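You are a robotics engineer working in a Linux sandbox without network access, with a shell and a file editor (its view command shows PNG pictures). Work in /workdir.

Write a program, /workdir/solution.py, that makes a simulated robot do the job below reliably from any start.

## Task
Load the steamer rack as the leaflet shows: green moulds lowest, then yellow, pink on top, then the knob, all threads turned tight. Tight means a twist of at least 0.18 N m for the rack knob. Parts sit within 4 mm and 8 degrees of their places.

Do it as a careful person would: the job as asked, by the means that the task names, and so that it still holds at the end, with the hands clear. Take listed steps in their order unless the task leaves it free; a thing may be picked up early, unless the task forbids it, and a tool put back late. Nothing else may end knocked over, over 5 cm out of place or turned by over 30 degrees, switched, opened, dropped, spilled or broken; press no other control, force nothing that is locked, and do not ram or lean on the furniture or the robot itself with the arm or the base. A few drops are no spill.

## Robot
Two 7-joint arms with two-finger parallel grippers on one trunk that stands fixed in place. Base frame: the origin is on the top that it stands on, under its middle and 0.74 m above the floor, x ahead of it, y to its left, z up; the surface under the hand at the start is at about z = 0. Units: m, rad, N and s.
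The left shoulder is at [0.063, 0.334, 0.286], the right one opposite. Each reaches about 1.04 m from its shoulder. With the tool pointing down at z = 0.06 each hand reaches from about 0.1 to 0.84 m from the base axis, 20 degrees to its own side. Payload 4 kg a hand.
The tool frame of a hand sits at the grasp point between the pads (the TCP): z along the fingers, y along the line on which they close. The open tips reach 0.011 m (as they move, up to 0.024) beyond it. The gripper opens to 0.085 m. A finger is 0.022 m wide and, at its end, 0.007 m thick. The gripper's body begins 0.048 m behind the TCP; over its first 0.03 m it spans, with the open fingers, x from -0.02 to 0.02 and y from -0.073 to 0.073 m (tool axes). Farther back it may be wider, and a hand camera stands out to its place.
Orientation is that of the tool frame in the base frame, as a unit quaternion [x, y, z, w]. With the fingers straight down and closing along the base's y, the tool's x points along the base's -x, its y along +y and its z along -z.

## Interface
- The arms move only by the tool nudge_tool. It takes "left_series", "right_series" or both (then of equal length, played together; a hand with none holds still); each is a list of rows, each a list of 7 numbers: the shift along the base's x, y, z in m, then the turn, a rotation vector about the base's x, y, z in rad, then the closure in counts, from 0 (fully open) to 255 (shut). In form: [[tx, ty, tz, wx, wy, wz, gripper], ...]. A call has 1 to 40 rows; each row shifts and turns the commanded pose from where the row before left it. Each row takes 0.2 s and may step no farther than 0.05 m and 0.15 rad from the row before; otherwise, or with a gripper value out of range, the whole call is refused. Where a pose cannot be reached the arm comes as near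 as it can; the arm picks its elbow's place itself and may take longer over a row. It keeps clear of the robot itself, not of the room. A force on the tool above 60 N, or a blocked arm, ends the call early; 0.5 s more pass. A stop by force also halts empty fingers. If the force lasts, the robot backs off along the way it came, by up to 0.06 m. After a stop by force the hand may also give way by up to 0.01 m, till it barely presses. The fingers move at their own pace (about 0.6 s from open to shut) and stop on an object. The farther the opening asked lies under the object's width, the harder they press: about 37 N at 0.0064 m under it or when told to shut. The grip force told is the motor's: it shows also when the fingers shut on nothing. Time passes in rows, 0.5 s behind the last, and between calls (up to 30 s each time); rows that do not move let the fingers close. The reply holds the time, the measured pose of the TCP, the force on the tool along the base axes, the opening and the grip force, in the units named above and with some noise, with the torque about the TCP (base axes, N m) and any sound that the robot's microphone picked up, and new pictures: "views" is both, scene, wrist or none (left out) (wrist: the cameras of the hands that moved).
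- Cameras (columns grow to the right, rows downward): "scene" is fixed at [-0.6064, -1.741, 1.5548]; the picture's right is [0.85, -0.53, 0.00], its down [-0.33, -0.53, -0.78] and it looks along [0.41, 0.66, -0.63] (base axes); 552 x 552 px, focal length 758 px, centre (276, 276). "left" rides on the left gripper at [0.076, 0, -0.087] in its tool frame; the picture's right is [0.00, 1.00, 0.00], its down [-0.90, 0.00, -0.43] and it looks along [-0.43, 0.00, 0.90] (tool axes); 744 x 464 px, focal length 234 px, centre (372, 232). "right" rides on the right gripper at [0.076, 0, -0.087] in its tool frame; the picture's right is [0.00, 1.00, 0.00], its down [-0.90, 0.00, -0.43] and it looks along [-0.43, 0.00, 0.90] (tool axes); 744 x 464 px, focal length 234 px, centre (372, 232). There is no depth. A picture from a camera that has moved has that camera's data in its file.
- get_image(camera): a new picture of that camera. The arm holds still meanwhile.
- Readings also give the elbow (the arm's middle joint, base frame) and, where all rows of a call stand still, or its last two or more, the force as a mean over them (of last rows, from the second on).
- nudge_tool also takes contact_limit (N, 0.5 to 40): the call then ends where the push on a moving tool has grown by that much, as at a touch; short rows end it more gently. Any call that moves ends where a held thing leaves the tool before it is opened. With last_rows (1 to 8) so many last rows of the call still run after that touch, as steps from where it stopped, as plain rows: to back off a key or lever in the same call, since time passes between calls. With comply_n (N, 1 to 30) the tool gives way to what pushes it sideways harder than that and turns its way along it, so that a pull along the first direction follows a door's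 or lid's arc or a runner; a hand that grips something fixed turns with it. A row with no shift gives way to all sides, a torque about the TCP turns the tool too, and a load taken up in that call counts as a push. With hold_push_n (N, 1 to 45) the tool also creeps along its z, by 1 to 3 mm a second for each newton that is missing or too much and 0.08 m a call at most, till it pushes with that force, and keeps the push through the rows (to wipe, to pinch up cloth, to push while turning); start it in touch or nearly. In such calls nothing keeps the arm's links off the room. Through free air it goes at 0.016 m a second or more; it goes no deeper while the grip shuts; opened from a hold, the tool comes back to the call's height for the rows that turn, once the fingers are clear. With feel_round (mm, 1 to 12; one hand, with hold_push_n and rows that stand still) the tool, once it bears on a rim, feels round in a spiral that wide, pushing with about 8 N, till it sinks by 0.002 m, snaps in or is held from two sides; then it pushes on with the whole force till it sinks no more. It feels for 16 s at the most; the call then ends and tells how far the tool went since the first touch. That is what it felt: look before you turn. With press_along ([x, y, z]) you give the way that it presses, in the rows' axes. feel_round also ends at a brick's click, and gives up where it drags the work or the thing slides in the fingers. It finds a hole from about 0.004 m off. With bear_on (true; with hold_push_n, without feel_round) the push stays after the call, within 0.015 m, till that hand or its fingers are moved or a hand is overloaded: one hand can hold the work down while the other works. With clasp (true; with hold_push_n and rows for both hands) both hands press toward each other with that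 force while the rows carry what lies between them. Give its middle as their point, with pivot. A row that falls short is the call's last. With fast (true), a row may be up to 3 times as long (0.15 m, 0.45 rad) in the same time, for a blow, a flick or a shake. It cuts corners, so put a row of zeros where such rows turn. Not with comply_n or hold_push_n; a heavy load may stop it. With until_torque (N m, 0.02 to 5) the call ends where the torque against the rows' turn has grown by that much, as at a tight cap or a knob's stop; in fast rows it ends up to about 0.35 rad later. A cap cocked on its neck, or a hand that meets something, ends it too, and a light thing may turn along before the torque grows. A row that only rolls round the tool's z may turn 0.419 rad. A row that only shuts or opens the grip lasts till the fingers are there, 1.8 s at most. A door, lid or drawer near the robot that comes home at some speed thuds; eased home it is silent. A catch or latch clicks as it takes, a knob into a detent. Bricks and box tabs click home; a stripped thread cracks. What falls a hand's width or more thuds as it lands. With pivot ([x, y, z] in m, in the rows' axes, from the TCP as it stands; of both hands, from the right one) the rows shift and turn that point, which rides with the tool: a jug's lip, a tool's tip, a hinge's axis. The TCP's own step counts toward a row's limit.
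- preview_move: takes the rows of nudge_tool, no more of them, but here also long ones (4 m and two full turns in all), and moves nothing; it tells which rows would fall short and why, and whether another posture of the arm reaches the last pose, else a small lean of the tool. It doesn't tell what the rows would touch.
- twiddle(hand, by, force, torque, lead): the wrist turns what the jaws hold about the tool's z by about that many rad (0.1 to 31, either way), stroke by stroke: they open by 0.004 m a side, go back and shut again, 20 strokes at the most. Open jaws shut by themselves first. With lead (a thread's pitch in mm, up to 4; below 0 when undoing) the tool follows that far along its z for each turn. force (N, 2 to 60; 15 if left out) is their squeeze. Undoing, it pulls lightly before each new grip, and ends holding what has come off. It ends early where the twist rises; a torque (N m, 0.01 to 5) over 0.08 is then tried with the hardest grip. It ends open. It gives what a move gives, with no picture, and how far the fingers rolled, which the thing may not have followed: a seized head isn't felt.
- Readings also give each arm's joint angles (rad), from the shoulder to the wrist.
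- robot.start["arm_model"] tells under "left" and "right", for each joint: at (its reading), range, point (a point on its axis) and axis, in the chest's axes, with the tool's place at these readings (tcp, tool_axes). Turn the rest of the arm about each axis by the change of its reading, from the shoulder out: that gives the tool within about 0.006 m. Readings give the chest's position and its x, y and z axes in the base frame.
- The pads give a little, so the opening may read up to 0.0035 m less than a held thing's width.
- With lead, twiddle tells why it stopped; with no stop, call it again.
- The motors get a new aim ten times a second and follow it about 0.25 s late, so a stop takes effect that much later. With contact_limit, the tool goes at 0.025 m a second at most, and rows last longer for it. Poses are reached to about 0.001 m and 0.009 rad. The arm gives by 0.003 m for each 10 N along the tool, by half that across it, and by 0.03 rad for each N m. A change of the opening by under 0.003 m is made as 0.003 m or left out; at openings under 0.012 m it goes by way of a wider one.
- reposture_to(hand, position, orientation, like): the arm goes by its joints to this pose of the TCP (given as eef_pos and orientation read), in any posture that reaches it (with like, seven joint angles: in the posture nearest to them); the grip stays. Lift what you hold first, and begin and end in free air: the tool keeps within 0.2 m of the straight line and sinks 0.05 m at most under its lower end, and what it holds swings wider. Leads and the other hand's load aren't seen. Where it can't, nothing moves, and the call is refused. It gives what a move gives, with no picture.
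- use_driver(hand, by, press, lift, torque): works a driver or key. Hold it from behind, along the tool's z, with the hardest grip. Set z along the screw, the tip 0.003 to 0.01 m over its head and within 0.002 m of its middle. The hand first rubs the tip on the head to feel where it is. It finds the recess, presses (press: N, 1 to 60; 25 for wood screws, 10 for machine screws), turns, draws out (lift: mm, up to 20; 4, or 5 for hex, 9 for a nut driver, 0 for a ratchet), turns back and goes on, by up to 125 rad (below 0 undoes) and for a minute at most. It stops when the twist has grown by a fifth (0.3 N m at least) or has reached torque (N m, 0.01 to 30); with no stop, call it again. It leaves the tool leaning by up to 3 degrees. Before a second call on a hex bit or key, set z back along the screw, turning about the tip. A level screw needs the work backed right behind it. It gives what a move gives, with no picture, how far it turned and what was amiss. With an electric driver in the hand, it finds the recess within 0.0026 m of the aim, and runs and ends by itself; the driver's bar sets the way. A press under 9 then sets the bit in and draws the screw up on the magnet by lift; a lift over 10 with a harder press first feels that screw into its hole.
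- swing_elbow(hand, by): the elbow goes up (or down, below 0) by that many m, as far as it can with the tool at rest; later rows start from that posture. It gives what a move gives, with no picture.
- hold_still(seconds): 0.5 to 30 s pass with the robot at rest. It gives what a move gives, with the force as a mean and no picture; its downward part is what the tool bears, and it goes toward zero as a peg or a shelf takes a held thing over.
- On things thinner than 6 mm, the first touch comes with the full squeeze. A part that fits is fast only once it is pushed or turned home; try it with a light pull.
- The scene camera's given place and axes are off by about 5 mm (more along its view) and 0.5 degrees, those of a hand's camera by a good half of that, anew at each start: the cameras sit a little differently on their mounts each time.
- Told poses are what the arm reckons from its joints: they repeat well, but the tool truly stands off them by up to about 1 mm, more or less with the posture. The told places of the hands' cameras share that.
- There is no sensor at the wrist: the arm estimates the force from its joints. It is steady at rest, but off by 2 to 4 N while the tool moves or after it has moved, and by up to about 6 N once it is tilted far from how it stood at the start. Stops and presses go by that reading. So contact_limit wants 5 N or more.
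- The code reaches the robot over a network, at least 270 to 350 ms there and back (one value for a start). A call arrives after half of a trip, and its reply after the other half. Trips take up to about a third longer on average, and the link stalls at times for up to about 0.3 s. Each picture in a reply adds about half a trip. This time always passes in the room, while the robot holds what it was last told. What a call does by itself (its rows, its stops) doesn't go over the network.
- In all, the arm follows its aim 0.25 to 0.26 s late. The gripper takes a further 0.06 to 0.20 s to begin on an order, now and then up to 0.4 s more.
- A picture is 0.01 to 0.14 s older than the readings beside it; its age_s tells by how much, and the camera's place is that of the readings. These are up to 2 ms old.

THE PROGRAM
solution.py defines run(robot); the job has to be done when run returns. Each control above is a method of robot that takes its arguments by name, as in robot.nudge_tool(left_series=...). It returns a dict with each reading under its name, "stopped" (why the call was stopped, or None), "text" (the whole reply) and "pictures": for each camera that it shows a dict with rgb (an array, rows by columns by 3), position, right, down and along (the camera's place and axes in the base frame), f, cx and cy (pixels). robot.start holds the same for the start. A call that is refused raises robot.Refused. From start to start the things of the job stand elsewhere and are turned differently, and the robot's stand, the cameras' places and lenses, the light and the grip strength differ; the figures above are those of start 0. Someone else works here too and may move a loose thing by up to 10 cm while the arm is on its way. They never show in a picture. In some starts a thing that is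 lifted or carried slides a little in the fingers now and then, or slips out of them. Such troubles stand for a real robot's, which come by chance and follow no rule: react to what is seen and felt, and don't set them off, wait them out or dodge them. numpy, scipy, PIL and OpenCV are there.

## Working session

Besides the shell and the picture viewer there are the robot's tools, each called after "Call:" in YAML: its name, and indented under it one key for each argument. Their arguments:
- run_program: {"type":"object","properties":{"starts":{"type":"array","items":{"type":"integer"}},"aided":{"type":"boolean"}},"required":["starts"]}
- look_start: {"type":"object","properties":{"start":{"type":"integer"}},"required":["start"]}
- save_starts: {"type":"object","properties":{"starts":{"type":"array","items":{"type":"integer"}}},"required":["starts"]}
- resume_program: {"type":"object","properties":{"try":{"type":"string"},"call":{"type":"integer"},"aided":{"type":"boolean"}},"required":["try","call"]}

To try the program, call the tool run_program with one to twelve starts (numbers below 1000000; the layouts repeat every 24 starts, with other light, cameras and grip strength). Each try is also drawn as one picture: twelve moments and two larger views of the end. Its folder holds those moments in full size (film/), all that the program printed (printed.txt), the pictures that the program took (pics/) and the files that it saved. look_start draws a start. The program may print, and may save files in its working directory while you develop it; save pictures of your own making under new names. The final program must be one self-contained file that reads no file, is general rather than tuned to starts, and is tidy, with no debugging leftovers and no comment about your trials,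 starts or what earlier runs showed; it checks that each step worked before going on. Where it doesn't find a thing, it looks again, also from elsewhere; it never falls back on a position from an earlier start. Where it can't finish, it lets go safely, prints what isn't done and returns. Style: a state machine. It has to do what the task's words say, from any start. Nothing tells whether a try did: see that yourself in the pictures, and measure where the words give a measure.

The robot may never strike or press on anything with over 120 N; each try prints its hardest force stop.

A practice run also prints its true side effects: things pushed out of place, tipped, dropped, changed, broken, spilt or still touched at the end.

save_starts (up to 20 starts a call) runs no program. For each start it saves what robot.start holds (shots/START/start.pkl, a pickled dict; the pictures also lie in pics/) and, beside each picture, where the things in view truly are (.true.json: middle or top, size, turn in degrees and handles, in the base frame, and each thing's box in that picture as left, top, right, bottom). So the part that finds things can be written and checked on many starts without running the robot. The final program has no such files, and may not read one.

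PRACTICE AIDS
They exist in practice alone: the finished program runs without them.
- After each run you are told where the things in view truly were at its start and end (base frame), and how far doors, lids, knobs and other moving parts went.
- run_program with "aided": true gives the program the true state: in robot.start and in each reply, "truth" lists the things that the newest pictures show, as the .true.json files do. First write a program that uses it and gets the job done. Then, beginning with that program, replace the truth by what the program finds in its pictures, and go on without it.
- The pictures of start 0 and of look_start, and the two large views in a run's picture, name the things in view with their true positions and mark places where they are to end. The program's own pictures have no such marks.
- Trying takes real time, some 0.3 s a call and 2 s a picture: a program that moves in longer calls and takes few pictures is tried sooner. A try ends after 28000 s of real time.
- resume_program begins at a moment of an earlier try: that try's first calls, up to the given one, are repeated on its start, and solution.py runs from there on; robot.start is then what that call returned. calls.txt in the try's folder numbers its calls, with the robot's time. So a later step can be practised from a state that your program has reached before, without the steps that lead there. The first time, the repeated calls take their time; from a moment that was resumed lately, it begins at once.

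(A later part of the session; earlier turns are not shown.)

Call:
run_program:
  starts: [212,213,214,215,216,217,218,219,220,221,222,223]
  aided: true

```text
start 212: the program ran to its end; ended at 1516 s after 625 calls; force stops 0; side effects: none; picture: runs/041_start212/film.png
truly, at the start (base frame, m): steamer rack foot middle [0.261, 0.006, 0.081], turned 17.0 degrees; steamer plate middle [0.258, 0.367, 0.014], turned -90.0 degrees; green cake mould middle [0.308, -0.24, 0.021], turned -90.0 degrees; green cake mould middle [0.211, -0.154, 0.021], turned 153.0 degrees; green cake mould middle [0.386, -0.318, 0.021], turned -90.0 degrees; rack spacer middle [0.279, 0.511, 0.013], turned 95.0 degrees; steamer plate middle [0.258, 0.203, 0.014], turned -90.0 degrees; yellow cake mould middle [0.093, -0.225, 0.017], turned -176.0 degrees; yellow cake mould middle [0.308, -0.162, 0.021], turned -90.0 degrees; yellow cake mould middle [0.407, -0.241, 0.021], turned -129.0 degrees; rack spacer middle [0.394, 0.384, 0.017], turned 87.0 degrees; steamer plate middle [0.399, 0.285, 0.014], turned -90.0 degrees; pink cake mould middle [0.23, -0.24, 0.021], turned -90.0 degrees; pink cake mould middle [0.308, -0.318, 0.021], turned -90.0 degrees; pink cake mould middle [0.386, -0.162, 0.021], turned -90.0 degrees; rack knob middle [0.384, 0.162, 0.024], turned -9.0 degrees
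truly, at the end (base frame, m): steamer rack foot middle [0.262, 0.007, 0.081], turned 17.0 degrees; steamer plate middle [0.273, 0.007, 0.164], turned 127.0 degrees; green cake mould middle [0.233, -0.03, 0.036], turned -148.0 degrees; green cake mould middle [0.244, 0.049, 0.036], turned -41.0 degrees; rack spacer middle [0.262, 0.007, 0.113], turned -11.0 degrees; steamer plate middle [0.262, 0.006, 0.044], turned -98.0 degrees; yellow cake mould middle [0.305, -0.001, 0.082], turned -155.0 degrees; yellow cake mould middle [0.246, 0.052, 0.082], turned -109.0 degrees; yellow cake mould middle [0.23, -0.027, 0.082], turned -102.0 degrees; steamer plate middle [0.261, 0.007, 0.09], turned -101.0 degrees; pink cake mould middle [0.23, -0.24, 0.021], turned -90.0 degrees; pink cake mould middle [0.308, -0.318, 0.021], turned -90.0 degrees; pink cake mould middle [0.386, -0.162, 0.021], turned -90.0 degrees; rack knob middle [0.384, 0.162, 0.024], turned -9.0 degrees; red tea towel middle [0.297, -0.475, 0.018], its own corners [[0.353, -0.417, 0.001], [0.391, -0.461, 0.001], [0.2, -0.561, 0.001], [0.229, -0.359, 0.01]], 24% lying open; rack tray middle [0.328, 0.285, 0.007], turned -90.0 degrees
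tier [8, 0, 10]
tier [8, 0, 0]
tier [0, 0, 0]
tier [0, 0, 7]
tier [0, 0, 0]
seat: the plate did not go down to its place: stopped in row 2 (left hand): the force on the tool changed by as much as was asked; the commanded pose now lies on the row's line, as far along as the tool got
seat: the plate did not go down to its place: stopped in row 2 (left hand): the force on the tool changed by as much as was asked; the commanded pose now lies on the row's line, as far along as the tool got
seat: the plate did not go down to its place: stopped in row 2 (left hand): the force on the tool changed by as much as was asked; the commanded pose now lies on the row's line, as far along as the tool got
carry: the left arm has no room to go on
seat: the plate did not go down to its place: stopped in row 2 (left hand): the force on the tool changed by as much as was asked; the commanded pose now lies on the row's line, as far along as the tool got
seat: the plate did not go down to its place: stopped in row 2 (left hand): the force on the tool changed by as much as was asked; the commanded pose now lies on the row's line, as far along as the tool got
seat: the plate did not go down to its place: stopped in row 2 (left hand): the force on the tool changed by as much as was asked; the commanded pose now lies on the row's line, as far along as the tool got
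seat: the plate did not go down to its place: stopped in row 2 (left hand): the force on the tool changed by as much as was asked; the commanded pose now lies on the row's line, as far along as the tool got
carry: the left arm has no room to go on
Not done: plate, pink mould, pink mould, pink mould, knob

start 213: the program ran to its end; ended at 1563 s after 687 calls; force stops 0; side effects: none; picture: runs/041_start213/film.png
truly, at the start (base frame, m): steamer rack foot middle [0.298, -0.156, 0.081], turned -84.0 degrees; steamer plate middle [0.258, 0.217, 0.014], turned -90.0 degrees; green cake mould middle [0.308, -0.39, 0.021], turned -90.0 degrees; green cake mould middle [0.23, -0.312, 0.021], turned -90.0 degrees; green cake mould middle [0.386, -0.468, 0.021], turned -90.0 degrees; rack spacer middle [0.472, 0.372, 0.013], turned -102.0 degrees; steamer plate middle [0.258, 0.053, 0.014], turned -90.0 degrees; yellow cake mould middle [0.107, -0.46, 0.017], turned -149.0 degrees; yellow cake mould middle [0.308, -0.312, 0.021], turned -90.0 degrees; yellow cake mould middle [0.386, -0.39, 0.021], turned -90.0 degrees; rack spacer middle [0.305, 0.345, 0.013], turned 50.0 degrees; steamer plate middle [0.399, 0.135, 0.014], turned -90.0 degrees; pink cake mould middle [0.23, -0.39, 0.021], turned -90.0 degrees; pink cake mould middle [0.308, -0.468, 0.021], turned -90.0 degrees; pink cake mould middle [0.402, -0.287, 0.021], turned 20.0 degrees; rack knob middle [0.413, 0.015, 0.024], turned -90.0 degrees
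truly, at the end (base frame, m): steamer rack foot middle [0.296, -0.155, 0.081], turned -86.0 degrees; steamer plate middle [0.296, -0.155, 0.136], turned 153.0 degrees; steamer plate middle [0.296, -0.155, 0.09], turned 141.0 degrees; pink cake mould middle [0.341, -0.152, 0.128], turned -45.0 degrees; pink cake mould middle [0.276, -0.195, 0.128], turned -17.0 degrees; pink cake mould middle [0.27, -0.114, 0.131], turned 54.0 degrees; rack knob middle [0.296, -0.155, 0.166], turned -131.0 degrees; red tea towel middle [0.297, -0.625, 0.018], its own corners [[0.353, -0.567, 0.001], [0.391, -0.611, 0.001], [0.2, -0.711, 0.001], [0.23, -0.509, 0.01]], 24% lying open; rack tray middle [0.328, 0.135, 0.007], turned -90.0 degrees; mould tray middle [0.308, -0.39, 0.007], turned -90.0 degrees
carry: the right hand did not arrive: stopped in row 3 (right hand): the held thing left the tool; the commanded pose is now the measured one
tier [0, 0, 13]
tier [0, 0, 0]
tier [0, 0, 9]
approach: the yellow mould is not where it was
tier [0, 0, 9]
approach: the yellow mould is not where it was
tier [0, 0, 9]
approach: the yellow mould is not where it was
tier [0, 0, 9]
approach: the yellow mould is not where it was
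tier [0, 0, 9]
approach: the yellow mould is not where it was
tier [0, 0, 9]
take_out: a yellow mould is askew, and no way was found to take it out
tier [0, 0, 18]
approach: the pink mould is not where it was
tier [0, 0, 18]
approach: the pink mould is not where it was
tier [0, 0, 18]
approach: the pink mould is not where it was
tier [0, 0, 18]
approach: the pink mould is not where it was
tier [0, 0, 18]
approach: the pink mould is not where it was
tier [0, 0, 18]
take_out: a pink mould is askew, and no way was found to take it out
The rack is loaded and its knob is tight.

start 214: the program ran to its end; ended at 1509 s after 613 calls; force stops 0; side effects: none; picture: runs/041_start214/film.png
truly, at the start (base frame, m): steamer rack foot middle [0.418, -0.011, 0.081], turned 104.0 degrees; steamer plate middle [0.284, 0.373, 0.014], turned -92.0 degrees; green cake mould middle [0.358, -0.24, 0.021], turned -90.0 degrees; green cake mould middle [0.28, -0.162, 0.021], turned -90.0 degrees; green cake mould middle [0.436, -0.318, 0.021], turned -90.0 degrees; rack spacer middle [0.463, 0.389, 0.017], turned -23.0 degrees; steamer plate middle [0.28, 0.209, 0.014], turned -92.0 degrees; yellow cake mould middle [0.28, -0.318, 0.021], turned -90.0 degrees; yellow cake mould middle [0.358, -0.162, 0.021], turned -90.0 degrees; yellow cake mould middle [0.436, -0.24, 0.021], turned -90.0 degrees; rack spacer middle [0.484, 0.436, 0.017], turned 118.0 degrees; steamer plate middle [0.423, 0.287, 0.014], turned -92.0 degrees; pink cake mould middle [0.166, -0.319, 0.017], turned 97.0 degrees; pink cake mould middle [0.358, -0.318, 0.021], turned -90.0 degrees; pink cake mould middle [0.436, -0.162, 0.021], turned -90.0 degrees; rack knob middle [0.434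, 0.166, 0.024], turned -92.0 degrees
truly, at the end (base frame, m): steamer rack foot middle [0.419, -0.012, 0.081], turned 100.0 degrees; steamer plate middle [0.419, -0.012, 0.136], turned 20.0 degrees; green cake mould middle [0.393, -0.05, 0.036], turned -109.0 degrees; steamer plate middle [0.419, -0.012, 0.044], turned -94.0 degrees; yellow cake mould middle [0.4, 0.03, 0.082], turned -112.0 degrees; yellow cake mould middle [0.39, -0.048, 0.082], turned -82.0 degrees; steamer plate middle [0.418, -0.011, 0.09], turned 144.0 degrees; pink cake mould middle [0.404, 0.032, 0.128], turned 71.0 degrees; pink cake mould middle [0.464, -0.021, 0.128], turned -70.0 degrees; pink cake mould middle [0.389, -0.044, 0.131], turned -99.0 degrees; rack knob middle [0.419, -0.012, 0.166], turned -108.0 degrees; rack tray middle [0.352, 0.289, 0.007], turned -92.0 degrees; red tea towel middle [0.347, -0.475, 0.018], its own corners [[0.403, -0.417, 0.001], [0.441, -0.461, 0.001], [0.25, -0.561, 0.001], [0.279, -0.359, 0.01]], 24% lying open
tier [0, 0, 7]
tier [0, 0, 0]
grasp: the spacer is not in the fingers
tier [0, 0, 8]
tier [0, 0, 0]
tier [0, 0, 8]
approach: the pink mould is not where it was
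tier [0, 0, 8]
approach: the pink mould is not where it was
tier [0, 0, 8]
approach: the pink mould is not where it was
tier [0, 0, 8]
approach: the pink mould is not where it was
tier [0, 0, 8]
approach: the pink mould is not where it was
tier [0, 0, 8]
take_out: a pink mould is askew, and no way was found to take it out
The rack is loaded and its knob is tight.

start 215: the program ran to its end; ended at 1052 s after 316 calls; force stops 0; side effects: none; picture: runs/041_start215/film.png
truly, at the start (base frame, m): steamer rack foot middle [0.426, -0.026, 0.081], turned -90.0 degrees; steamer plate middle [0.298, 0.361, 0.014], turned -90.0 degrees; green cake mould middle [0.358, -0.24, 0.021], turned -90.0 degrees; green cake mould middle [0.258, -0.18, 0.021], turned 73.0 degrees; green cake mould middle [0.461, -0.312, 0.021], turned -107.0 degrees; rack spacer middle [0.327, 0.498, 0.013], turned -73.0 degrees; steamer plate middle [0.297, 0.197, 0.014], turned -90.0 degrees; yellow cake mould middle [0.289, -0.275, 0.021], turned 85.0 degrees; yellow cake mould middle [0.358, -0.162, 0.021], turned -90.0 degrees; yellow cake mould middle [0.436, -0.24, 0.021], turned -90.0 degrees; rack spacer middle [0.497, 0.488, 0.013], turned -137.0 degrees; steamer plate middle [0.439, 0.279, 0.014], turned -90.0 degrees; pink cake mould middle [0.086, -0.218, 0.017], turned 93.0 degrees; pink cake mould middle [0.358, -0.318, 0.021], turned -90.0 degrees; pink cake mould middle [0.436, -0.162, 0.021], turned -90.0 degrees; rack knob middle [0.452, 0.158, 0.024], turned -90.0 degrees
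truly, at the end (base frame, m): steamer rack foot middle [0.426, -0.026, 0.081], turned -90.0 degrees; steamer plate middle [0.298, 0.361, 0.014], turned -90.0 degrees; green cake mould middle [0.397, -0.062, 0.036], turned 71.0 degrees; green cake mould middle [0.407, 0.016, 0.036], turned 93.0 degrees; green cake mould middle [0.47, -0.031, 0.036], turned -34.0 degrees; rack spacer middle [0.327, 0.498, 0.013], turned -73.0 degrees; steamer plate middle [0.425, -0.026, 0.044], turned -97.0 degrees; yellow cake mould middle [0.466, 0.0, 0.085], turned 157.0 degrees; yellow cake mould middle [0.384, -0.006, 0.082], turned -84.0 degrees; yellow cake mould middle [0.398, -0.051, 0.1], turned -78.0 degrees; steamer plate middle [0.426, -0.026, 0.09], turned -54.0 degrees; pink cake mould middle [0.086, -0.218, 0.017], turned 93.0 degrees; pink cake mould middle [0.358, -0.318, 0.021], turned -90.0 degrees; pink cake mould middle [0.436, -0.162, 0.021], turned -90.0 degrees; rack knob middle [0.452, 0.158, 0.024], turned -90.0 degrees; rack tray middle [0.368, 0.279, 0.007], turned -90.0 degrees
tier [0, 0, 30]
tier [0, 0, 0]
check: the yellow mould is not seen in its place
parking: the right elbow did not swing: it fell short
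not found: yellow mould
Not done: yellow mould, spacer, plate, pink mould, pink mould, pink mould, knob

start 216: the program ran to its end; ended at 1601 s after 629 calls; force stops 0; side effects: none; picture: runs/041_start216/film.png
truly, at the start (base frame, m): steamer rack foot middle [0.248, -0.143, 0.081], turned -150.0 degrees; steamer plate middle [0.258, 0.217, 0.014], turned -90.0 degrees; green cake mould middle [0.308, -0.39, 0.021], turned -90.0 degrees; green cake mould middle [0.23, -0.312, 0.021], turned -90.0 degrees; green cake mould middle [0.386, -0.468, 0.021], turned -90.0 degrees; rack spacer middle [0.371, 0.358, 0.013], turned -156.0 degrees; steamer plate middle [0.258, 0.053, 0.014], turned -90.0 degrees; yellow cake mould middle [0.308, -0.312, 0.021], turned -90.0 degrees; yellow cake mould middle [0.386, -0.39, 0.021], turned -90.0 degrees; rack spacer middle [0.434, 0.363, 0.013], turned 168.0 degrees; steamer plate middle [0.399, 0.135, 0.014], turned -90.0 degrees; pink cake mould middle [0.214, -0.451, 0.021], turned 169.0 degrees; pink cake mould middle [0.308, -0.468, 0.021], turned -90.0 degrees; pink cake mould middle [0.386, -0.312, 0.021], turned -90.0 degrees; rack knob middle [0.397, -0.123, 0.02], turned 35.0 degrees; steamer leaflet middle [0.569, -0.516, 0.133], turned -93.0 degrees
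truly, at the end (base frame, m): steamer rack foot middle [0.247, -0.143, 0.081], turned -150.0 degrees; steamer plate middle [0.248, -0.143, 0.136], turned -162.0 degrees; green cake mould middle [0.239, -0.188, 0.036], turned -53.0 degrees; green cake mould middle [0.292, -0.128, 0.036], turned -51.0 degrees; green cake mould middle [0.214, -0.112, 0.036], turned 147.0 degrees; steamer plate middle [0.248, -0.143, 0.044], turned 168.0 degrees; yellow cake mould middle [0.281, -0.11, 0.082], turned 14.0 degrees; yellow cake mould middle [0.203, -0.131, 0.082], turned -24.0 degrees; yellow cake mould middle [0.258, -0.189, 0.091], turned -57.0 degrees; steamer plate middle [0.247, -0.143, 0.09], turned -164.0 degrees; pink cake mould middle [0.261, -0.188, 0.134], turned -131.0 degrees; pink cake mould middle [0.203, -0.133, 0.128], turned 0.0 degrees; pink cake mould middle [0.279, -0.109, 0.128], turned -75.0 degrees; rack knob middle [0.247, -0.143, 0.166], turned -5.0 degrees; red tea towel middle [0.297, -0.625, 0.018], its own corners [[0.353, -0.567, 0.001], [0.39, -0.611, 0.001], [0.2, -0.711, 0.001], [0.229, -0.509, 0.01]], 24% lying open; rack tray middle [0.328, 0.135, 0.007], turned -90.0 degrees
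tier [0, 0, 30]
tier [0, 0, 0]
tier [0, 0, 37]
approach: the yellow mould is not where it was
tier [0, 0, 37]
approach: the yellow mould is not where it was
tier [0, 0, 37]
approach: the yellow mould is not where it was
tier [0, 0, 37]
approach: the yellow mould is not where it was
tier [0, 0, 37]
approach: the yellow mould is not where it was
tier [0, 0, 37]
take_out: a yellow mould is askew, and no way was found to take it out
tier [15, 0, 0]
approach: the pink mould is not where it was
tier [15, 0, 0]
approach: the pink mould is not where it was
tier [15, 0, 0]
approach: the pink mould is not where it was
tier [15, 0, 0]
approach: the pink mould is not where it was
tier [15, 0, 0]
approach: the pink mould is not where it was
tier [15, 0, 0]
take_out: a pink mould is askew, and no way was found to take it out
parking: the right elbow did not swing: stopped (right hand): the arm was blocked (upper arm on something outside); the commanded pose is now the measured one
The rack is loaded and its knob is tight.

start 217: the program ran to its end; ended at 1574 s after 663 calls; force stops 0; side effects: none; picture: runs/041_start217/film.png
truly, at the start (base frame, m): steamer rack foot middle [0.193, -0.212, 0.081], turned 100.0 degrees; steamer plate middle [0.196, 0.164, 0.014], turned -90.0 degrees; green cake mould middle [0.258, -0.44, 0.021], turned -90.0 degrees; green cake mould middle [0.186, -0.341, 0.021], turned -91.0 degrees; green cake mould middle [0.336, -0.518, 0.021], turned -90.0 degrees; rack spacer middle [0.409, 0.288, 0.013], turned -148.0 degrees; steamer plate middle [0.196, 0.0, 0.014], turned -90.0 degrees; yellow cake mould middle [0.18, -0.518, 0.021], turned -90.0 degrees; yellow cake mould middle [0.258, -0.362, 0.021], turned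 -90.0 degrees; yellow cake mould middle [0.336, -0.44, 0.021], turned -90.0 degrees; rack spacer middle [0.32, 0.287, 0.013], turned -126.0 degrees; steamer plate middle [0.337, 0.082, 0.014], turned -90.0 degrees; pink cake mould middle [-0.012, -0.425, 0.017], turned 56.0 degrees; pink cake mould middle [0.258, -0.518, 0.021], turned -90.0 degrees; pink cake mould middle [0.336, -0.362, 0.021], turned -90.0 degrees; rack knob middle [0.372, -0.223, 0.02], turned 148.0 degrees
truly, at the end (base frame, m): steamer rack foot middle [0.192, -0.211, 0.081], turned 98.0 degrees; steamer plate middle [0.192, -0.211, 0.136], turned -67.0 degrees; green cake mould middle [0.179, -0.254, 0.036], turned -64.0 degrees; steamer plate middle [0.193, -0.211, 0.044], turned -78.0 degrees; yellow cake mould middle [0.156, -0.183, 0.082], turned 86.0 degrees; yellow cake mould middle [0.185, -0.255, 0.082], turned -36.0 degrees; steamer plate middle [0.192, -0.211, 0.09], turned -69.0 degrees; pink cake mould middle [0.186, -0.256, 0.128], turned 160.0 degrees; pink cake mould middle [0.155, -0.183, 0.128], turned 13.0 degrees; pink cake mould middle [0.232, -0.194, 0.131], turned -52.0 degrees; rack knob middle [0.192, -0.211, 0.166], turned 158.0 degrees; red tea towel middle [0.247, -0.675, 0.018], its own corners [[0.303, -0.617, 0.001], [0.341, -0.661, 0.001], [0.15, -0.761, 0.001], [0.18, -0.559, 0.01]], 24% lying open; mould tray middle [0.258, -0.44, 0.007], turned -90.0 degrees; rack tray middle [0.266, 0.082, 0.007], turned -90.0 degrees; steamer leaflet middle [0.516, -0.561, 0.133], turned -87.0 degrees
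tier [0, 0, 9]
tier [0, 0, 0]
tier [12, 0, 0]
tier [0, 0, 0]
parking: the left elbow did not swing: it fell short
parking: the left elbow did not swing: it fell short
tier [0, 0, 7]
approach: the pink mould is not where it was
tier [0, 0, 7]
approach: the pink mould is not where it was
tier [0, 0, 7]
approach: the pink mould is not where it was
tier [0, 0, 7]
approach: the pink mould is not where it was
tier [0, 0, 7]
approach: the pink mould is not where it was
tier [0, 0, 7]
take_out: a pink mould is askew, and no way was found to take it out
The rack is loaded and its knob is tight.

start 218: the program ran to its end; ended at 1176 s after 349 calls; force stops 0; side effects: none; picture: runs/041_start218/film.png
truly, at the start (base frame, m): steamer rack foot middle [0.239, -0.014, 0.081], turned 89.0 degrees; steamer plate middle [0.208, 0.367, 0.014], turned -90.0 degrees; green cake mould middle [0.241, -0.235, 0.021], turned 6.0 degrees; green cake mould middle [0.336, -0.318, 0.021], turned -90.0 degrees; rack spacer middle [0.23, 0.492, 0.013], turned -102.0 degrees; steamer plate middle [0.208, 0.203, 0.014], turned -90.0 degrees; yellow cake mould middle [0.18, -0.318, 0.021], turned -90.0 degrees; yellow cake mould middle [0.258, -0.162, 0.021], turned -90.0 degrees; yellow cake mould middle [0.336, -0.24, 0.021], turned -90.0 degrees; rack spacer middle [0.354, 0.506, 0.013], turned 25.0 degrees; steamer plate middle [0.349, 0.285, 0.014], turned -90.0 degrees; pink cake mould middle [-0.003, -0.23, 0.017], turned -125.0 degrees; pink cake mould middle [0.258, -0.318, 0.021], turned -90.0 degrees; pink cake mould middle [0.336, -0.162, 0.021], turned -90.0 degrees; rack knob middle [0.373, 0.134, 0.024], turned 131.0 degrees; steamer leaflet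 middle [0.497, -0.348, 0.133], turned -89.0 degrees
truly, at the end (base frame, m): steamer rack foot middle [0.24, -0.014, 0.081], turned 89.0 degrees; steamer plate middle [0.208, 0.367, 0.014], turned -90.0 degrees; green cake mould middle [0.203, 0.015, 0.036], turned 57.0 degrees; green cake mould middle [0.282, 0.002, 0.036], turned -150.0 degrees; green cake mould middle [0.233, -0.059, 0.036], turned -75.0 degrees; steamer plate middle [0.24, -0.014, 0.044], turned 172.0 degrees; yellow cake mould middle [0.279, -0.038, 0.083], turned -103.0 degrees; yellow cake mould middle [0.241, 0.035, 0.085], turned 40.0 degrees; yellow cake mould middle [0.219, -0.057, 0.1], turned -111.0 degrees; rack spacer middle [0.354, 0.506, 0.013], turned 25.0 degrees; steamer plate middle [0.24, -0.014, 0.09], turned -119.0 degrees; pink cake mould middle [-0.003, -0.23, 0.017], turned -125.0 degrees; pink cake mould middle [0.258, -0.318, 0.021], turned -90.0 degrees; pink cake mould middle [0.336, -0.162, 0.021], turned -90.0 degrees; rack knob middle [0.373, 0.134, 0.024], turned 131.0 degrees; rack tray middle [0.278, 0.285, 0.007], turned -90.0 degrees
tier [0, 0, 9]
tier [0, 0, 0]
check: the yellow mould is not seen in its place
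not found: yellow mould
Not done: yellow mould, spacer, plate, pink mould, pink mould, pink mould, knob

start 219: the program ran to its end; ended at 1532 s after 635 calls; force stops 0; side effects: none; picture: runs/041_start219/film.png
truly, at the start (base frame, m): steamer rack foot middle [0.328, -0.22, 0.081], turned -95.0 degrees; steamer plate middle [0.292, 0.166, 0.014], turned -90.0 degrees; green cake mould middle [0.358, -0.44, 0.021], turned -90.0 degrees; green cake mould middle [0.261, -0.35, 0.021], turned 79.0 degrees; green cake mould middle [0.436, -0.518, 0.021], turned -90.0 degrees; rack spacer middle [0.469, 0.189, 0.017], turned 179.0 degrees; steamer plate middle [0.291, 0.002, 0.014], turned -90.0 degrees; yellow cake mould middle [0.171, -0.445, 0.017], turned -96.0 degrees; yellow cake mould middle [0.358, -0.362, 0.021], turned -90.0 degrees; yellow cake mould middle [0.436, -0.44, 0.021], turned -90.0 degrees; rack spacer middle [0.512, 0.294, 0.013], turned 59.0 degrees; steamer plate middle [0.432, 0.083, 0.014], turned -90.0 degrees; pink cake mould middle [0.28, -0.44, 0.021], turned -90.0 degrees; pink cake mould middle [0.358, -0.518, 0.021], turned -90.0 degrees; pink cake mould middle [0.436, -0.362, 0.021], turned -90.0 degrees; rack knob middle [0.451, -0.188, 0.02], turned 101.0 degrees
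truly, at the end (base frame, m): steamer rack foot middle [0.327, -0.221, 0.081], turned -96.0 degrees; steamer plate middle [0.327, -0.221, 0.136], turned 151.0 degrees; green cake mould middle [0.372, -0.219, 0.036], turned -69.0 degrees; steamer plate middle [0.327, -0.22, 0.044], turned 152.0 degrees; yellow cake mould middle [0.372, -0.218, 0.082], turned -36.0 degrees; steamer plate middle [0.326, -0.22, 0.09], turned 153.0 degrees; pink cake mould middle [0.304, -0.182, 0.128], turned -78.0 degrees; pink cake mould middle [0.374, -0.221, 0.128], turned -48.0 degrees; pink cake mould middle [0.303, -0.258, 0.131], turned -99.0 degrees; rack knob middle [0.327, -0.221, 0.166], turned 172.0 degrees; rack tray middle [0.361, 0.084, 0.007], turned -90.0 degrees; red tea towel middle [0.347, -0.675, 0.018], its own corners [[0.403, -0.617, 0.001], [0.441, -0.661, 0.001], [0.25, -0.761, 0.001], [0.28, -0.559, 0.01]], 24% lying open; mould tray middle [0.358, -0.44, 0.007], turned -90.0 degrees
tier [0, 0, 9]
tier [0, 0, 0]
tier [0, 0, 7]
tier [0, 0, 0]
parking: the left arm has no room to go on
tier [0, 0, 9]
approach: the pink mould is not where it was
tier [0, 0, 9]
approach: the pink mould is not where it was
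tier [0, 0, 9]
approach: the pink mould is not where it was
tier [0, 0, 9]
approach: the pink mould is not where it was
tier [0, 0, 9]
approach: the pink mould is not where it was
tier [0, 0, 9]
take_out: a pink mould is askew, and no way was found to take it out
The rack is loaded and its knob is tight.

start 220: the program ran to its end; ended at 1512 s after 665 calls; force stops 0; side effects: none; picture: runs/041_start220/film.png
truly, at the start (base frame, m): steamer rack foot middle [0.3, -0.139, 0.081], turned -94.0 degrees; steamer plate middle [0.251, 0.221, 0.014], turned -89.0 degrees; green cake mould middle [0.308, -0.39, 0.021], turned -90.0 degrees; green cake mould middle [0.216, -0.288, 0.021], turned 11.0 degrees; green cake mould middle [0.386, -0.468, 0.021], turned -90.0 degrees; rack spacer middle [0.406, 0.29, 0.017], turned 124.0 degrees; steamer plate middle [0.253, 0.057, 0.014], turned -89.0 degrees; yellow cake mould middle [0.063, -0.492, 0.017], turned -8.0 degrees; yellow cake mould middle [0.308, -0.312, 0.021], turned -90.0 degrees; yellow cake mould middle [0.386, -0.39, 0.021], turned -90.0 degrees; rack spacer middle [0.346, 0.354, 0.013], turned 1.0 degrees; steamer plate middle [0.393, 0.14, 0.014], turned -89.0 degrees; pink cake mould middle [0.23, -0.39, 0.021], turned -90.0 degrees; pink cake mould middle [0.308, -0.468, 0.021], turned -90.0 degrees; pink cake mould middle [0.386, -0.312, 0.021], turned -90.0 degrees; rack knob middle [0.425, -0.129, 0.02], turned 108.0 degrees
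truly, at the end (base frame, m): steamer rack foot middle [0.301, -0.14, 0.081], turned -94.0 degrees; steamer plate middle [0.301, -0.14, 0.136], turned 132.0 degrees; green cake mould middle [0.27, -0.174, 0.036], turned -109.0 degrees; steamer plate middle [0.301, -0.141, 0.044], turned 137.0 degrees; yellow cake mould middle [0.27, -0.175, 0.082], turned -47.0 degrees; steamer plate middle [0.301, -0.141, 0.09], turned 137.0 degrees; pink cake mould middle [0.344, -0.155, 0.128], turned -53.0 degrees; pink cake mould middle [0.267, -0.17, 0.128], turned -1.0 degrees; pink cake mould middle [0.289, -0.094, 0.131], turned -70.0 degrees; rack knob middle [0.301, -0.14, 0.166], turned -132.0 degrees; red tea towel middle [0.297, -0.625, 0.018], its own corners [[0.353, -0.567, 0.001], [0.39, -0.611, 0.001], [0.2, -0.711, 0.001], [0.229, -0.509, 0.01]], 24% lying open; rack tray middle [0.322, 0.139, 0.007], turned -89.0 degrees; mould tray middle [0.308, -0.39, 0.007], turned -90.0 degrees
tier [0, 0, 9]
tier [0, 0, 0]
tier [0, 0, 9]
approach: the yellow mould is not where it was
tier [0, 0, 9]
approach: the yellow mould is not where it was
tier [0, 0, 9]
tier [0, 0, 0]
tier [0, 0, 9]
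approach: the pink mould is not where it was
tier [0, 0, 9]
approach: the pink mould is not where it was
tier [0, 0, 9]
approach: the pink mould is not where it was
tier [0, 0, 9]
approach: the pink mould is not where it was
tier [0, 0, 9]
approach: the pink mould is not where it was
tier [0, 0, 9]
take_out: a pink mould is askew, and no way was found to take it out
The rack is loaded and its knob is tight.

start 221: the program ran to its end; ended at 1463 s after 632 calls; force stops 0; side effects: none; picture: runs/041_start221/film.png
truly, at the start (base frame, m): steamer rack foot middle [0.401, 0.001, 0.081], turned -87.0 degrees; steamer plate middle [0.308, 0.367, 0.014], turned -90.0 degrees; green cake mould middle [0.358, -0.24, 0.021], turned -90.0 degrees; green cake mould middle [0.28, -0.162, 0.021], turned -90.0 degrees; green cake mould middle [0.436, -0.318, 0.021], turned -90.0 degrees; rack spacer middle [0.408, 0.516, 0.013], turned 163.0 degrees; steamer plate middle [0.308, 0.203, 0.014], turned -90.0 degrees; yellow cake mould middle [0.173, -0.211, 0.017], turned -72.0 degrees; yellow cake mould middle [0.358, -0.162, 0.021], turned -90.0 degrees; yellow cake mould middle [0.451, -0.236, 0.021], turned -30.0 degrees; rack spacer middle [0.438, 0.402, 0.017], turned -1.0 degrees; steamer plate middle [0.449, 0.285, 0.014], turned -90.0 degrees; pink cake mould middle [0.162, -0.307, 0.017], turned 119.0 degrees; pink cake mould middle [0.358, -0.318, 0.021], turned -90.0 degrees; pink cake mould middle [0.436, -0.162, 0.021], turned -90.0 degrees; rack knob middle [0.426, 0.158, 0.024], turned 126.0 degrees
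truly, at the end (base frame, m): steamer rack foot middle [0.402, 0.002, 0.081], turned -87.0 degrees; steamer plate middle [0.403, 0.002, 0.136], turned -115.0 degrees; green cake mould middle [0.446, -0.012, 0.036], turned -130.0 degrees; steamer plate middle [0.402, 0.001, 0.044], turned -108.0 degrees; yellow cake mould middle [0.443, -0.017, 0.082], turned -87.0 degrees; steamer plate middle [0.402, 0.002, 0.09], turned -114.0 degrees; pink cake mould middle [0.444, -0.018, 0.128], turned 74.0 degrees; pink cake mould middle [0.399, 0.047, 0.128], turned -64.0 degrees; pink cake mould middle [0.363, -0.024, 0.13], turned -30.0 degrees; rack knob middle [0.402, 0.002, 0.166], turned 87.0 degrees; rack tray middle [0.378, 0.285, 0.007], turned -90.0 degrees; red tea towel middle [0.347, -0.475, 0.018], its own corners [[0.403, -0.417, 0.001], [0.441, -0.461, 0.001], [0.25, -0.561, 0.001], [0.279, -0.359, 0.01]], 24% lying open
tier [0, 0, 13]
tier [0, 0, 0]
tier [0, 8, 12]
tier [0, 8, 0]
tier [0, 0, 0]
tier [0, 0, 9]
approach: the pink mould is not where it was
tier [0, 0, 9]
approach: the pink mould is not where it was
tier [0, 0, 9]
approach: the pink mould is not where it was
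tier [0, 0, 9]
approach: the pink mould is not where it was
tier [0, 0, 9]
approach: the pink mould is not where it was
tier [0, 0, 9]
take_out: a pink mould is askew, and no way was found to take it out
The rack is loaded and its knob is tight.

start 222: the program ran to its end; ended at 1716 s after 693 calls; force stops 0; side effects: none; picture: runs/041_start222/film.png
truly, at the start (base frame, m): steamer rack foot middle [0.19, 0.004, 0.081], turned 113.0 degrees; steamer plate middle [0.208, 0.367, 0.014], turned -90.0 degrees; green cake mould middle [0.258, -0.24, 0.021], turned -90.0 degrees; green cake mould middle [0.181, -0.185, 0.021], turned 99.0 degrees; green cake mould middle [0.336, -0.318, 0.021], turned -90.0 degrees; rack spacer middle [0.37, 0.534, 0.013], turned 178.0 degrees; steamer plate middle [0.208, 0.203, 0.014], turned -90.0 degrees; yellow cake mould middle [-0.019, -0.25, 0.017], turned -4.0 degrees; yellow cake mould middle [0.258, -0.162, 0.021], turned -90.0 degrees; yellow cake mould middle [0.336, -0.24, 0.021], turned -90.0 degrees; rack spacer middle [0.353, 0.48, 0.013], turned -75.0 degrees; steamer plate middle [0.349, 0.285, 0.014], turned -90.0 degrees; pink cake mould middle [0.059, -0.204, 0.017], turned -2.0 degrees; pink cake mould middle [0.258, -0.318, 0.021], turned -90.0 degrees; pink cake mould middle [0.336, -0.162, 0.021], turned -90.0 degrees; rack knob middle [0.352, 0.138, 0.024], turned -125.0 degrees
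truly, at the end (base frame, m): steamer rack foot middle [0.19, 0.003, 0.081], turned 113.0 degrees; steamer plate middle [0.189, 0.003, 0.136], turned -128.0 degrees; green cake mould middle [0.149, -0.022, 0.036], turned -50.0 degrees; steamer plate middle [0.189, 0.003, 0.044], turned -118.0 degrees; steamer plate middle [0.19, 0.003, 0.09], turned -128.0 degrees; pink cake mould middle [0.225, -0.026, 0.128], turned -34.0 degrees; pink cake mould middle [0.146, -0.014, 0.128], turned -12.0 degrees; pink cake mould middle [0.194, 0.046, 0.131], turned -15.0 degrees; rack knob middle [0.19, 0.003, 0.166], turned 156.0 degrees; red tea towel middle [0.247, -0.475, 0.018], its own corners [[0.303, -0.417, 0.001], [0.341, -0.461, 0.001], [0.15, -0.561, 0.001], [0.179, -0.359, 0.01]], 24% lying open; rack tray middle [0.278, 0.285, 0.007], turned -90.0 degrees; mould tray middle [0.258, -0.24, 0.007], turned -90.0 degrees
tier [0, 0, 8]
tier [0, 0, 0]
align: the rack is not where it was
seat: the left hand did not arrive: stopped in row 8 (left hand): the arm was blocked (upper arm on something outside); the commanded pose is now the measured one
tier [0, 0, 0]
tier [0, 0, 8]
approach: the pink mould is not where it was
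tier [0, 0, 8]
approach: the pink mould is not where it was
tier [0, 0, 8]
approach: the pink mould is not where it was
tier [0, 0, 8]
approach: the pink mould is not where it was
tier [0, 0, 8]
approach: the pink mould is not where it was
tier [0, 0, 8]
take_out: a pink mould is askew, and no way was found to take it out
The rack is loaded and its knob is tight.

start 223: the program ran to its end; ended at 1296 s after 583 calls; force stops 0; side effects: none; picture: runs/041_start223/film.png
truly, at the start (base frame, m): steamer rack foot middle [0.404, 0.001, 0.081], turned -52.0 degrees; steamer plate middle [0.308, 0.367, 0.014], turned -90.0 degrees; green cake mould middle [0.358, -0.24, 0.021], turned -90.0 degrees; green cake mould middle [0.28, -0.162, 0.021], turned -90.0 degrees; green cake mould middle [0.452, -0.311, 0.021], turned 166.0 degrees; rack spacer middle [0.358, 0.537, 0.013], turned -117.0 degrees; steamer plate middle [0.308, 0.203, 0.014], turned -90.0 degrees; yellow cake mould middle [0.28, -0.318, 0.021], turned -90.0 degrees; yellow cake mould middle [0.358, -0.162, 0.021], turned -90.0 degrees; yellow cake mould middle [0.436, -0.24, 0.021], turned -90.0 degrees; rack spacer middle [0.504, 0.497, 0.013], turned -67.0 degrees; steamer plate middle [0.449, 0.285, 0.014], turned -90.0 degrees; pink cake mould middle [0.272, -0.235, 0.021], turned -7.0 degrees; pink cake mould middle [0.358, -0.318, 0.021], turned -90.0 degrees; pink cake mould middle [0.459, -0.154, 0.021], turned -38.0 degrees; rack knob middle [0.463, 0.165, 0.024], turned -90.0 degrees
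truly, at the end (base frame, m): steamer rack foot middle [0.406, -0.001, 0.081], turned -52.0 degrees; steamer plate middle [0.406, -0.001, 0.136], turned 130.0 degrees; green cake mould middle [0.38, -0.039, 0.036], turned -126.0 degrees; green cake mould middle [0.385, 0.042, 0.036], turned 89.0 degrees; steamer plate middle [0.406, 0.0, 0.044], turned -94.0 degrees; yellow cake mould middle [0.374, -0.033, 0.082], turned -79.0 degrees; steamer plate middle [0.406, 0.0, 0.09], turned -104.0 degrees; pink cake mould middle [0.449, -0.018, 0.128], turned -9.0 degrees; pink cake mould middle [0.398, 0.043, 0.128], turned -60.0 degrees; pink cake mould middle [0.371, -0.029, 0.137], turned -26.0 degrees; rack knob middle [0.406, -0.001, 0.166], turned -127.0 degrees; rack tray middle [0.378, 0.285, 0.007], turned -90.0 degrees; red tea towel middle [0.347, -0.475, 0.018], its own corners [[0.403, -0.417, 0.001], [0.441, -0.461, 0.001], [0.25, -0.561, 0.001], [0.279, -0.359, 0.01]], 24% lying open
tier [0, 0, 15]
tier [0, 0, 0]
tier [0, 0, 6]
tier [0, 0, 0]
tier [0, 0, 30]
approach: the pink mould is not where it was
tier [0, 0, 30]
approach: the pink mould is not where it was
tier [0, 0, 30]
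approach: the pink mould is not where it was
tier [0, 0, 30]
approach: the pink mould is not where it was
tier [0, 0, 30]
approach: the pink mould is not where it was
tier [0, 0, 30]
take_out: a pink mould is askew, and no way was found to take it out
The rack is loaded and its knob is tight.
```

```bash
cd /workdir; export OMP_NUM_THREADS=1; for f in runs/041*/log.txt; do n=$(grep -c "leant" $f); [ $n -gt 0 ] && { echo $f $n; grep -m1 -B12 "leant" $f | grep "  #\|^==\|plan" | tail -6| cut -c1-400; }; done; python dev/t_shelf.py | grep "^('041"
```

```text
runs/041_start216/log.txt 2
== take_out (rack 14)
== recover (rack 14)
  #497 t1203.7 r 1 {} pos [ 0.4065 -0.0429  0.2324] F [-1.5, -0.6, 1.6] M [0.02, -0.26, -0.04] open 0.0685 grip 0.1 q [ 1.02  0.52  0.77  1.58 -0.58  1.36  2.3 ] stop None 
== search (rack 14)
== choose (rack 14)
  #498 t1207.4 r other {'by': -0.08680493426044145} pos [ 0.4069 -0.0426  0.2324] F [-1.4, 1.1, 0.8] M [-0.18, -0.34, 0.01] open 0.0685 grip 0.0 q [ 0.14  0.52 -0.6   1.54  0.05  1.2   1.72] stop stopped (right hand): the arm was blocked (upper arm on something outside); the commanded pose is now the measured one ['right hand out of reach, approached as far as the arm can: row 1', 'the right upper
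runs/041_start222/log.txt 2
  #324 t804.3 l 1 {} pos [0.2022 0.0538 0.1157] F [0.2, 0.9, 0.0] M [-0.19, 0.22, 0.11] open 0.068 grip 0.0 q [ 0.99  0.44  0.52  2.31  2.17 -0.89 -0.48] stop None 
  #325 t806.1 l 5 {} pos [0.2006 0.0531 0.2128] F [-1.3, -2.9, -1.4] M [0.32, -0.16, -0.03] open 0.0683 grip 0.0 q [ 1.51  0.15  0.86  2.16  2.59 -1.01 -1.11] stop None 
  #327 t807.7 l 1 {} pos [0.1989 0.0521 0.2125] F [-1.0, 0.0, -1.4] M [0.11, 0.02, -0.02] open 0.0683 grip 0.1 q [ 1.52  0.14  0.86  2.17  2.6  -0.99 -1.15] stop None 
  #328 t809.8 l 5 {} pos [0.199  0.0523 0.1134] F [-0.8, 1.0, 1.7] M [-0.15, -0.12, 0.09] open 0.068 grip 0.0 q [ 1.32  0.4   0.72  2.32  2.22 -0.8  -0.69] stop None 
  #329 t811.1 l 1 {} pos [0.1989 0.0522 0.1137] F [-0.9, 1.0, 1.8] M [-0.23, -0.16, 0.13] open 0.0521 grip 18.0 q [ 1.32  0.4   0.72  2.32  2.22 -0.8  -0.69] stop None 
  #330 t813.5 l 8 {} pos [0.2076 0.0592 0.1513] F [-0.2, 0.7, -2.3] M [-0.19, 0.15, -0.09] open 0.0521 grip 17.2 q [ 0.79  0.56  0.62  2.27  2.12 -1.29 -0.19] stop stopped in row 8 (left hand): the arm was blocked (upper arm on something outside); the commanded pose is now the measured one ['the left upper arm leant on something, up to 75 N', 'hardest press of base, trunk or arm so far: 74 N', 'st
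('041_start222', 330, 'left', True, True, array([0.224, 0.174, 0.64 ]), array([0.232, 0.923, 0.309]), np.float64(-0.6934738782028051))
('041_start216', 498, 'right', True, True, array([ 0.265, -0.308,  0.653]), array([-0.6  ,  0.749,  0.281]), np.float64(-0.29662736291072633))
```

```bash
cd /workdir; grep -n "^== choose (rack 10)" runs/041_start212/log.txt | head -3; awk '/== choose \(rack 10\)/{p=1} p' runs/041_start212/log.txt | grep -v "truth near" | cut -c1-250 | sed -n '1,75p'
```

```text
812:== choose (rack 10)
869:== choose (rack 10)
930:== choose (rack 10)
== choose (rack 10)
  plan left plate [0.2604 0.3666] -> [0.2642 0.0059] az -60->-191 tilt 38 cost 2.35 legs 3 cpu 3.3
== approach (rack 10)
  #378 t817.7 l 1 {} pos [0.2512 0.0037 0.2125] F [-0.8, -1.5, -1.1] M [0.29, -0.44, 0.26] open 0.0374 grip 0.1 q [-1.24 -0.42 -2.59  1.97  0.56  0.95 -2.02] stop None 
  #379 t823.4 l 24 {} pos [0.2643 0.36   0.0851] F [0.3, 0.2, 1.3] M [-0.03, -0.29, 0.16] open 0.0374 grip 0.1 q [-2.2  -0.76 -2.3   2.23 -0.05  0.8  -2.19] stop None 
  #380 shot s063 left
  fit plate n1 -> [0.2603 0.3663] base 0.0042 yaw 0.8 d [0.2 0.3 0.2] match [0.94]
  fit plate n1 -> [0.2602 0.3663] base 0.0042 yaw 0.0 d [-0.1  0.   0. ] match [0.83]
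  fit plate n4 -> [0.2603 0.3664] base 0.0043 yaw -0.0 d [0.1 0.1 0. ] match [0.82]
  fit plate n1 -> [0.2602 0.3663] base 0.0040 yaw 0.0 d [-0.1 -0.1  0. ] match [0.86]
== grasp (rack 10)
  #381 t826.1 l 2 {} pos [0.2645 0.3591 0.0604] F [-0.3, -0.6, 2.0] M [0.02, -0.38, 0.17] open 0.0374 grip 0.1 q [-2.23 -0.83 -2.36  2.23 -0.09  0.74 -2.2 ] stop None 
  #382 t828.1 l 2 {'contact_limit': 8} pos [0.2649 0.3592 0.0358] F [1.8, 1.9, 2.8] M [-0.42, -0.13, 0.41] open 0.0374 grip 0.0 q [-2.26 -0.9  -2.4   2.24 -0.14  0.67 -2.18] stop None 
  #383 t829.6 l 1 {} pos [0.2648 0.3592 0.0358] F [1.8, 1.7, 2.5] M [-0.33, -0.13, 0.52] open 0.023 grip 32.7 q [-2.26 -0.9  -2.4   2.24 -0.14  0.67 -2.18] stop None 
== carry (rack 10)
  #384 t831.1 l 3 {} pos [0.265  0.3591 0.0455] F [1.7, -0.7, -1.0] M [0.26, -0.09, 0.03] open 0.023 grip 32.4 q [-2.25 -0.87 -2.39  2.24 -0.11  0.7  -2.19] stop None 
  #385 t832.6 l 3 {} pos [0.2652 0.3596 0.1014] F [0.2, -0.7, -0.8] M [0.2, -0.26, -0.09] open 0.023 grip 32.7 q [-2.18 -0.72 -2.28  2.22 -0.02  0.85 -2.21] stop None 
  #386 t836.3 l 14 {} pos [0.3245 0.2048 0.2185] F [0.1, -1.2, 1.1] M [0.01, 0.09, 0.14] open 0.023 grip 32.5 q [-1.49 -0.35 -2.31  2.11  0.47  1.   -2.09] stop None 
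  #387 t838.0 l other {'by': -0.01562965188292231} pos [0.3246 0.2049 0.2186] F [0.7, -2.3, 0.3] M [0.26, -0.06, 0.35] open 0.023 grip 32.8 q [-1.35 -0.42 -2.11  2.11  0.37  0.96 -1.97] stop None 
  #388 t841.8 l 14 {} pos [0.2574 0.0061 0.2183] F [-0.6, -0.4, -0.7] M [0.49, -0.07, 0.23] open 0.023 grip 32.6 q [-0.95 -0.29 -2.26  2.2   0.73  0.6  -1.75] stop None 
== align (rack 10)
  #389 shot s064 left
  fit plate n1 -> [0.2685 0.0044] base 0.1867 yaw -131.5 d [ 2.7 -0.6  0.2] match [0.96]
  fit plate n1 -> [0.2685 0.0044] base 0.1869 yaw -131.1 d [ 0.  -0.   0.2] match [0.82]
  fit plate n1 -> [0.2629 0.0072] base 0.0800 yaw -14.4 d [0.1 0.3 0. ] match [0.62]
  fit plate n1 -> [0.262  0.0075] base 0.0800 yaw -11.2 d [-0.8  0.3  0. ] match [0.46]
  disc plate (array([-0.8,  0.6]), -0.5)
  rod [0.2658 0.0037] [ 1.6 -2.2]
  #390 t843.6 l 1 {} pos [0.2552 0.0058 0.2191] F [-0.6, -0.5, -0.3] M [0.48, -0.11, 0.29] open 0.023 grip 32.7 q [-0.95 -0.29 -2.26  2.2   0.72  0.61 -1.75] stop None 
== seat (rack 10)
  #391 t845.3 l 1 {'contact_limit': 8} pos [0.2544 0.0055 0.1989] F [-1.8, -0.3, -0.9] M [0.18, -0.25, 0.28] open 0.023 grip 32.6 q [-0.98 -0.34 -2.28  2.23  0.74  0.53 -1.8 ] stop None 
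  #392 t846.9 l 3 {'contact_limit': 8} pos [0.2545 0.0064 0.1915] F [-2.3, -0.6, -1.1] M [0.24, -0.42, 0.15] open 0.023 grip 32.5 q [-0.97 -0.37 -2.26  2.25  0.74  0.5  -1.81] stop stopped in row 2 (left hand): the force on the tool changed by as muc
!!  seat Trouble("the plate did not go down to its place: stopped in row 2 (left hand): the force on the tool changed by as much as was asked; the commanded pose now lies on the row's line, as far along as the tool got")
PRINT seat: the plate did not go down to its place: stopped in row 2 (left hand): the force on the tool changed by as much as was asked; the commanded pose now lies on the row's line, as far along as the tool got
== recover (rack 10)
== put_back (rack 10)
  #393 t853.5 l 28 {} pos [0.2641 0.3594 0.1013] F [1.3, -0.2, -0.2] M [0.07, -0.23, 0.19] open 0.023 grip 32.4 q [-2.08 -0.8  -2.12  2.22 -0.15  0.87 -2.04] stop None 
  #394 t854.7 l 1 {} pos [0.2667 0.3565 0.1014] F [1.1, 0.4, 0.5] M [-0.23, -0.1, 0.12] open 0.023 grip 32.5 q [-2.08 -0.8  -2.13  2.2  -0.16  0.88 -2.04] stop None 
  #395 t858.2 l 4 {'contact_limit': 8} pos [0.2647 0.3563 0.0358] F [-1.0, -1.3, 5.0] M [0.03, -0.38, -0.02] open 0.0226 grip 32.8 q [-2.17 -0.95 -2.28  2.23 -0.29  0.71 -2.02] stop None 
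  #396 t860.1 l 1 {} pos [0.2646 0.3563 0.0358] F [-0.2, -0.5, 1.7] M [-0.1, -0.42, 0.03] open 0.0394 grip 0.1 q [-2.17 -0.95 -2.28  2.23 -0.29  0.71 -2.02] stop None 
  #397 t863.6 l 4 {'contact_limit': 15} pos [0.266  0.3561 0.0997] F [-0.1, -0.3, 0.3] M [-0.01, -0.05, -0.02] open 0.0394 grip 0.0 q [-2.08 -0.81 -2.12  2.21 -0.17  0.87 -2.03] stop None 
== search (rack 10)
  #398 shot s065 left
  fit plate n1 -> [0.1171 0.2115] base 0.0800 yaw -11.2 d [0. 0. 0.] match [0.]
  fit plate n1 -> [0.1171 0.2115] base 0.0800 yaw -29.4 d [0. 0. 0.] match [0.]
  disc plate None
  #399 t868.3 l other {'by': -0.1728814015624891} pos [0.2657 0.3562 0.0997] F [-0.1, 1.2, 1.6] M [-0.12, -0.35, 0.07] open 0.0394 grip 0.1 q [-1.9  -1.25 -1.59  2.21 -0.65  1.16 -1.37] stop None 
  #400 t875.4 l 31 {} pos [0.3438 0.2198 0.2169] F [0.0, 0.8, -0.9] M [-0.12, -0.06, 0.09] open 0.0394 grip 0.2 q [-1.85 -0.25 -1.96  2.04 -0.27  1.02  0.41] stop None 
  #401 t883.0 l 33 {} pos [0.3121 0.0026 0.2544] F [0.9, 1.2, 0.0] M [-0.03, 0.2, 0.07] open 0.0394 grip 0.1 q [-2.13 -0.48 -2.68  1.49 -0.37  1.49  2.66] stop None 
  #402 shot s066 left
  fit plate n1 -> [0.264  0.0074] base 0.0800 yaw 3.1 d [ 0.  -0.3  0. ] match [0.79]
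  fit plate n1 -> [0.2639 0.0074] base 0.0800 yaw -10.8 d [-0.1  0.1  0. ] match [0.76]
  disc plate (array([ 1.8, -0. ]), 0.4)
== choose (rack 10)
  plan left plate [0.2617 0.3641] -> [0.2676 0.0037] az -60->-71 tilt 38 cost 3.58 legs 8 cpu 3.7
== approach (rack 10)
  #403 t889.4 l 1 {} pos [0.3122 0.0027 0.2544] F [1.0, 1.1, 0.1] M [-0.02, 0.22, 0.07] open 0.0394 grip 0.2 q [-2.13 -0.48 -2.68  1.49 -0.37  1.49  2.66] stop None 
  #404 t896.6 l 31 {} pos [0.3467 0.211  0.217 ] F [0.9, -1.1, -0.2] M [0.08, 0.0, -0.04] open 0.0394 grip 0.0 q [-1.8  -0.3  -1.9   2.02 -0.33  1.04  0.6 ] stop None 
  #405 t904.2 l 33 {} pos [0.265  0.3581 0.0856] F [1.4, 0.1, 2.4] M [-0.16, -0.29, 0.12] open 0.0394 grip 0.1 q [-1.9  -1.36 -1.54  2.22 -0.75  1.22 -1.27] stop None 
  #406 shot s067 left
  fit plate n1 -> [0.2616 0.3644] base 0.0046 yaw -0.1 d [ 0.5 -0.1  0.6] match [0.92]
  fit plate n1 -> [0.2616 0.3644] base 0.0046 yaw -4.8 d [-0.  -0.  -0.1] match [0.82]
  fit plate n4 -> [0.2615 0.3645] base 0.0051 yaw -4.5 d [-0.1  0.1  0.6] match [0.43]
  fit plate n1 -> [0.2616 0.3644] base 0.0040 yaw -4.7 d [ 0.  -0.1  0. ] match [0.84]
== grasp (rack 10)
  #407 t906.9 l 2 {} pos [0.265  0.3575 0.0602] F [0.0, -1.1, 2.9] M [0.02, -0.33, 0.07] open 0.0394 grip 0.1 q [-1.91 -1.41 -1.6   2.22 -0.82  1.2  -1.27] stop None 
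  #408 t908.8 l 2 {'contact_limit': 8} pos [0.2648 0.3572 0.0354] F [1.3, -0.4, 3.0] M [-0.05, -0.08, 0.28] open 0.0394 grip 0.0 q [-1.92 -1.45 -1.66  2.23 -0.89  1.18 -1.28] stop None 
  #409 t910.3 l 1 {} pos [0.2647 0.3572 0.0353] F [1.0, -0.4, 2.9] M [-0.07, -0.07, 0.3] open 0.0226 grip 32.9 q [-1.92 -1.45 -1.66  2.23 -0.89  1.17 -1.27] stop None 
== carry (rack 10)
  #410 t911.8 l 3 {} pos [0.2651 0.3568 0.0449] F [0.2, 0.5, -0.9] M [-0.06, -0.2, 0.02] open 0.0226 grip 32.8 q [-1.92 -1.43 -1.63  2.23 -0.86  1.18 -1.27] stop None 
  #411 t913.2 l 3 {} pos [0.2648 0.3566 0.1014] F [1.3, -1.3, -0.8] M [0.2, 0.19, -0.12] open 0.0226 grip 32.8 q [-1.89 -1.34 -1.5   2.21 -0.71  1.24 -1.27] stop None 
  #412 t915.5 l 7 {} pos [0.3191 0.2694 0.1839] F [0.0, 0.0, -0.9] M [0.05, -0.05, -0.04] open 0.0226 grip 32.1 q [-1.79 -1.26 -1.39  1.87 -0.56  1.58 -1.45] stop None 
  #413 t919.0 l other {'by': 0.23195485438251273} pos [0.3187 0.269  0.1841] F [0.9, -0.4, -0.5] M [0.04, -0.06, 0.13] open 0.0226 grip 32.7 q [-2.16 -0.57 -2.49  1.88  0.12  1.3  -2.43] stop None 
  #414 t922.8 l 15 {} pos [ 0.2701 -0.0039  0.2177] F [1.4, 1.0, -0.4] M [-0.19, -0.14, 0.18] open 0.0226 grip 32.9 q [-1.8  -0.84 -2.52  1.19 -0.16  1.84 -2.65] stop None 
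== align (rack 10)
```

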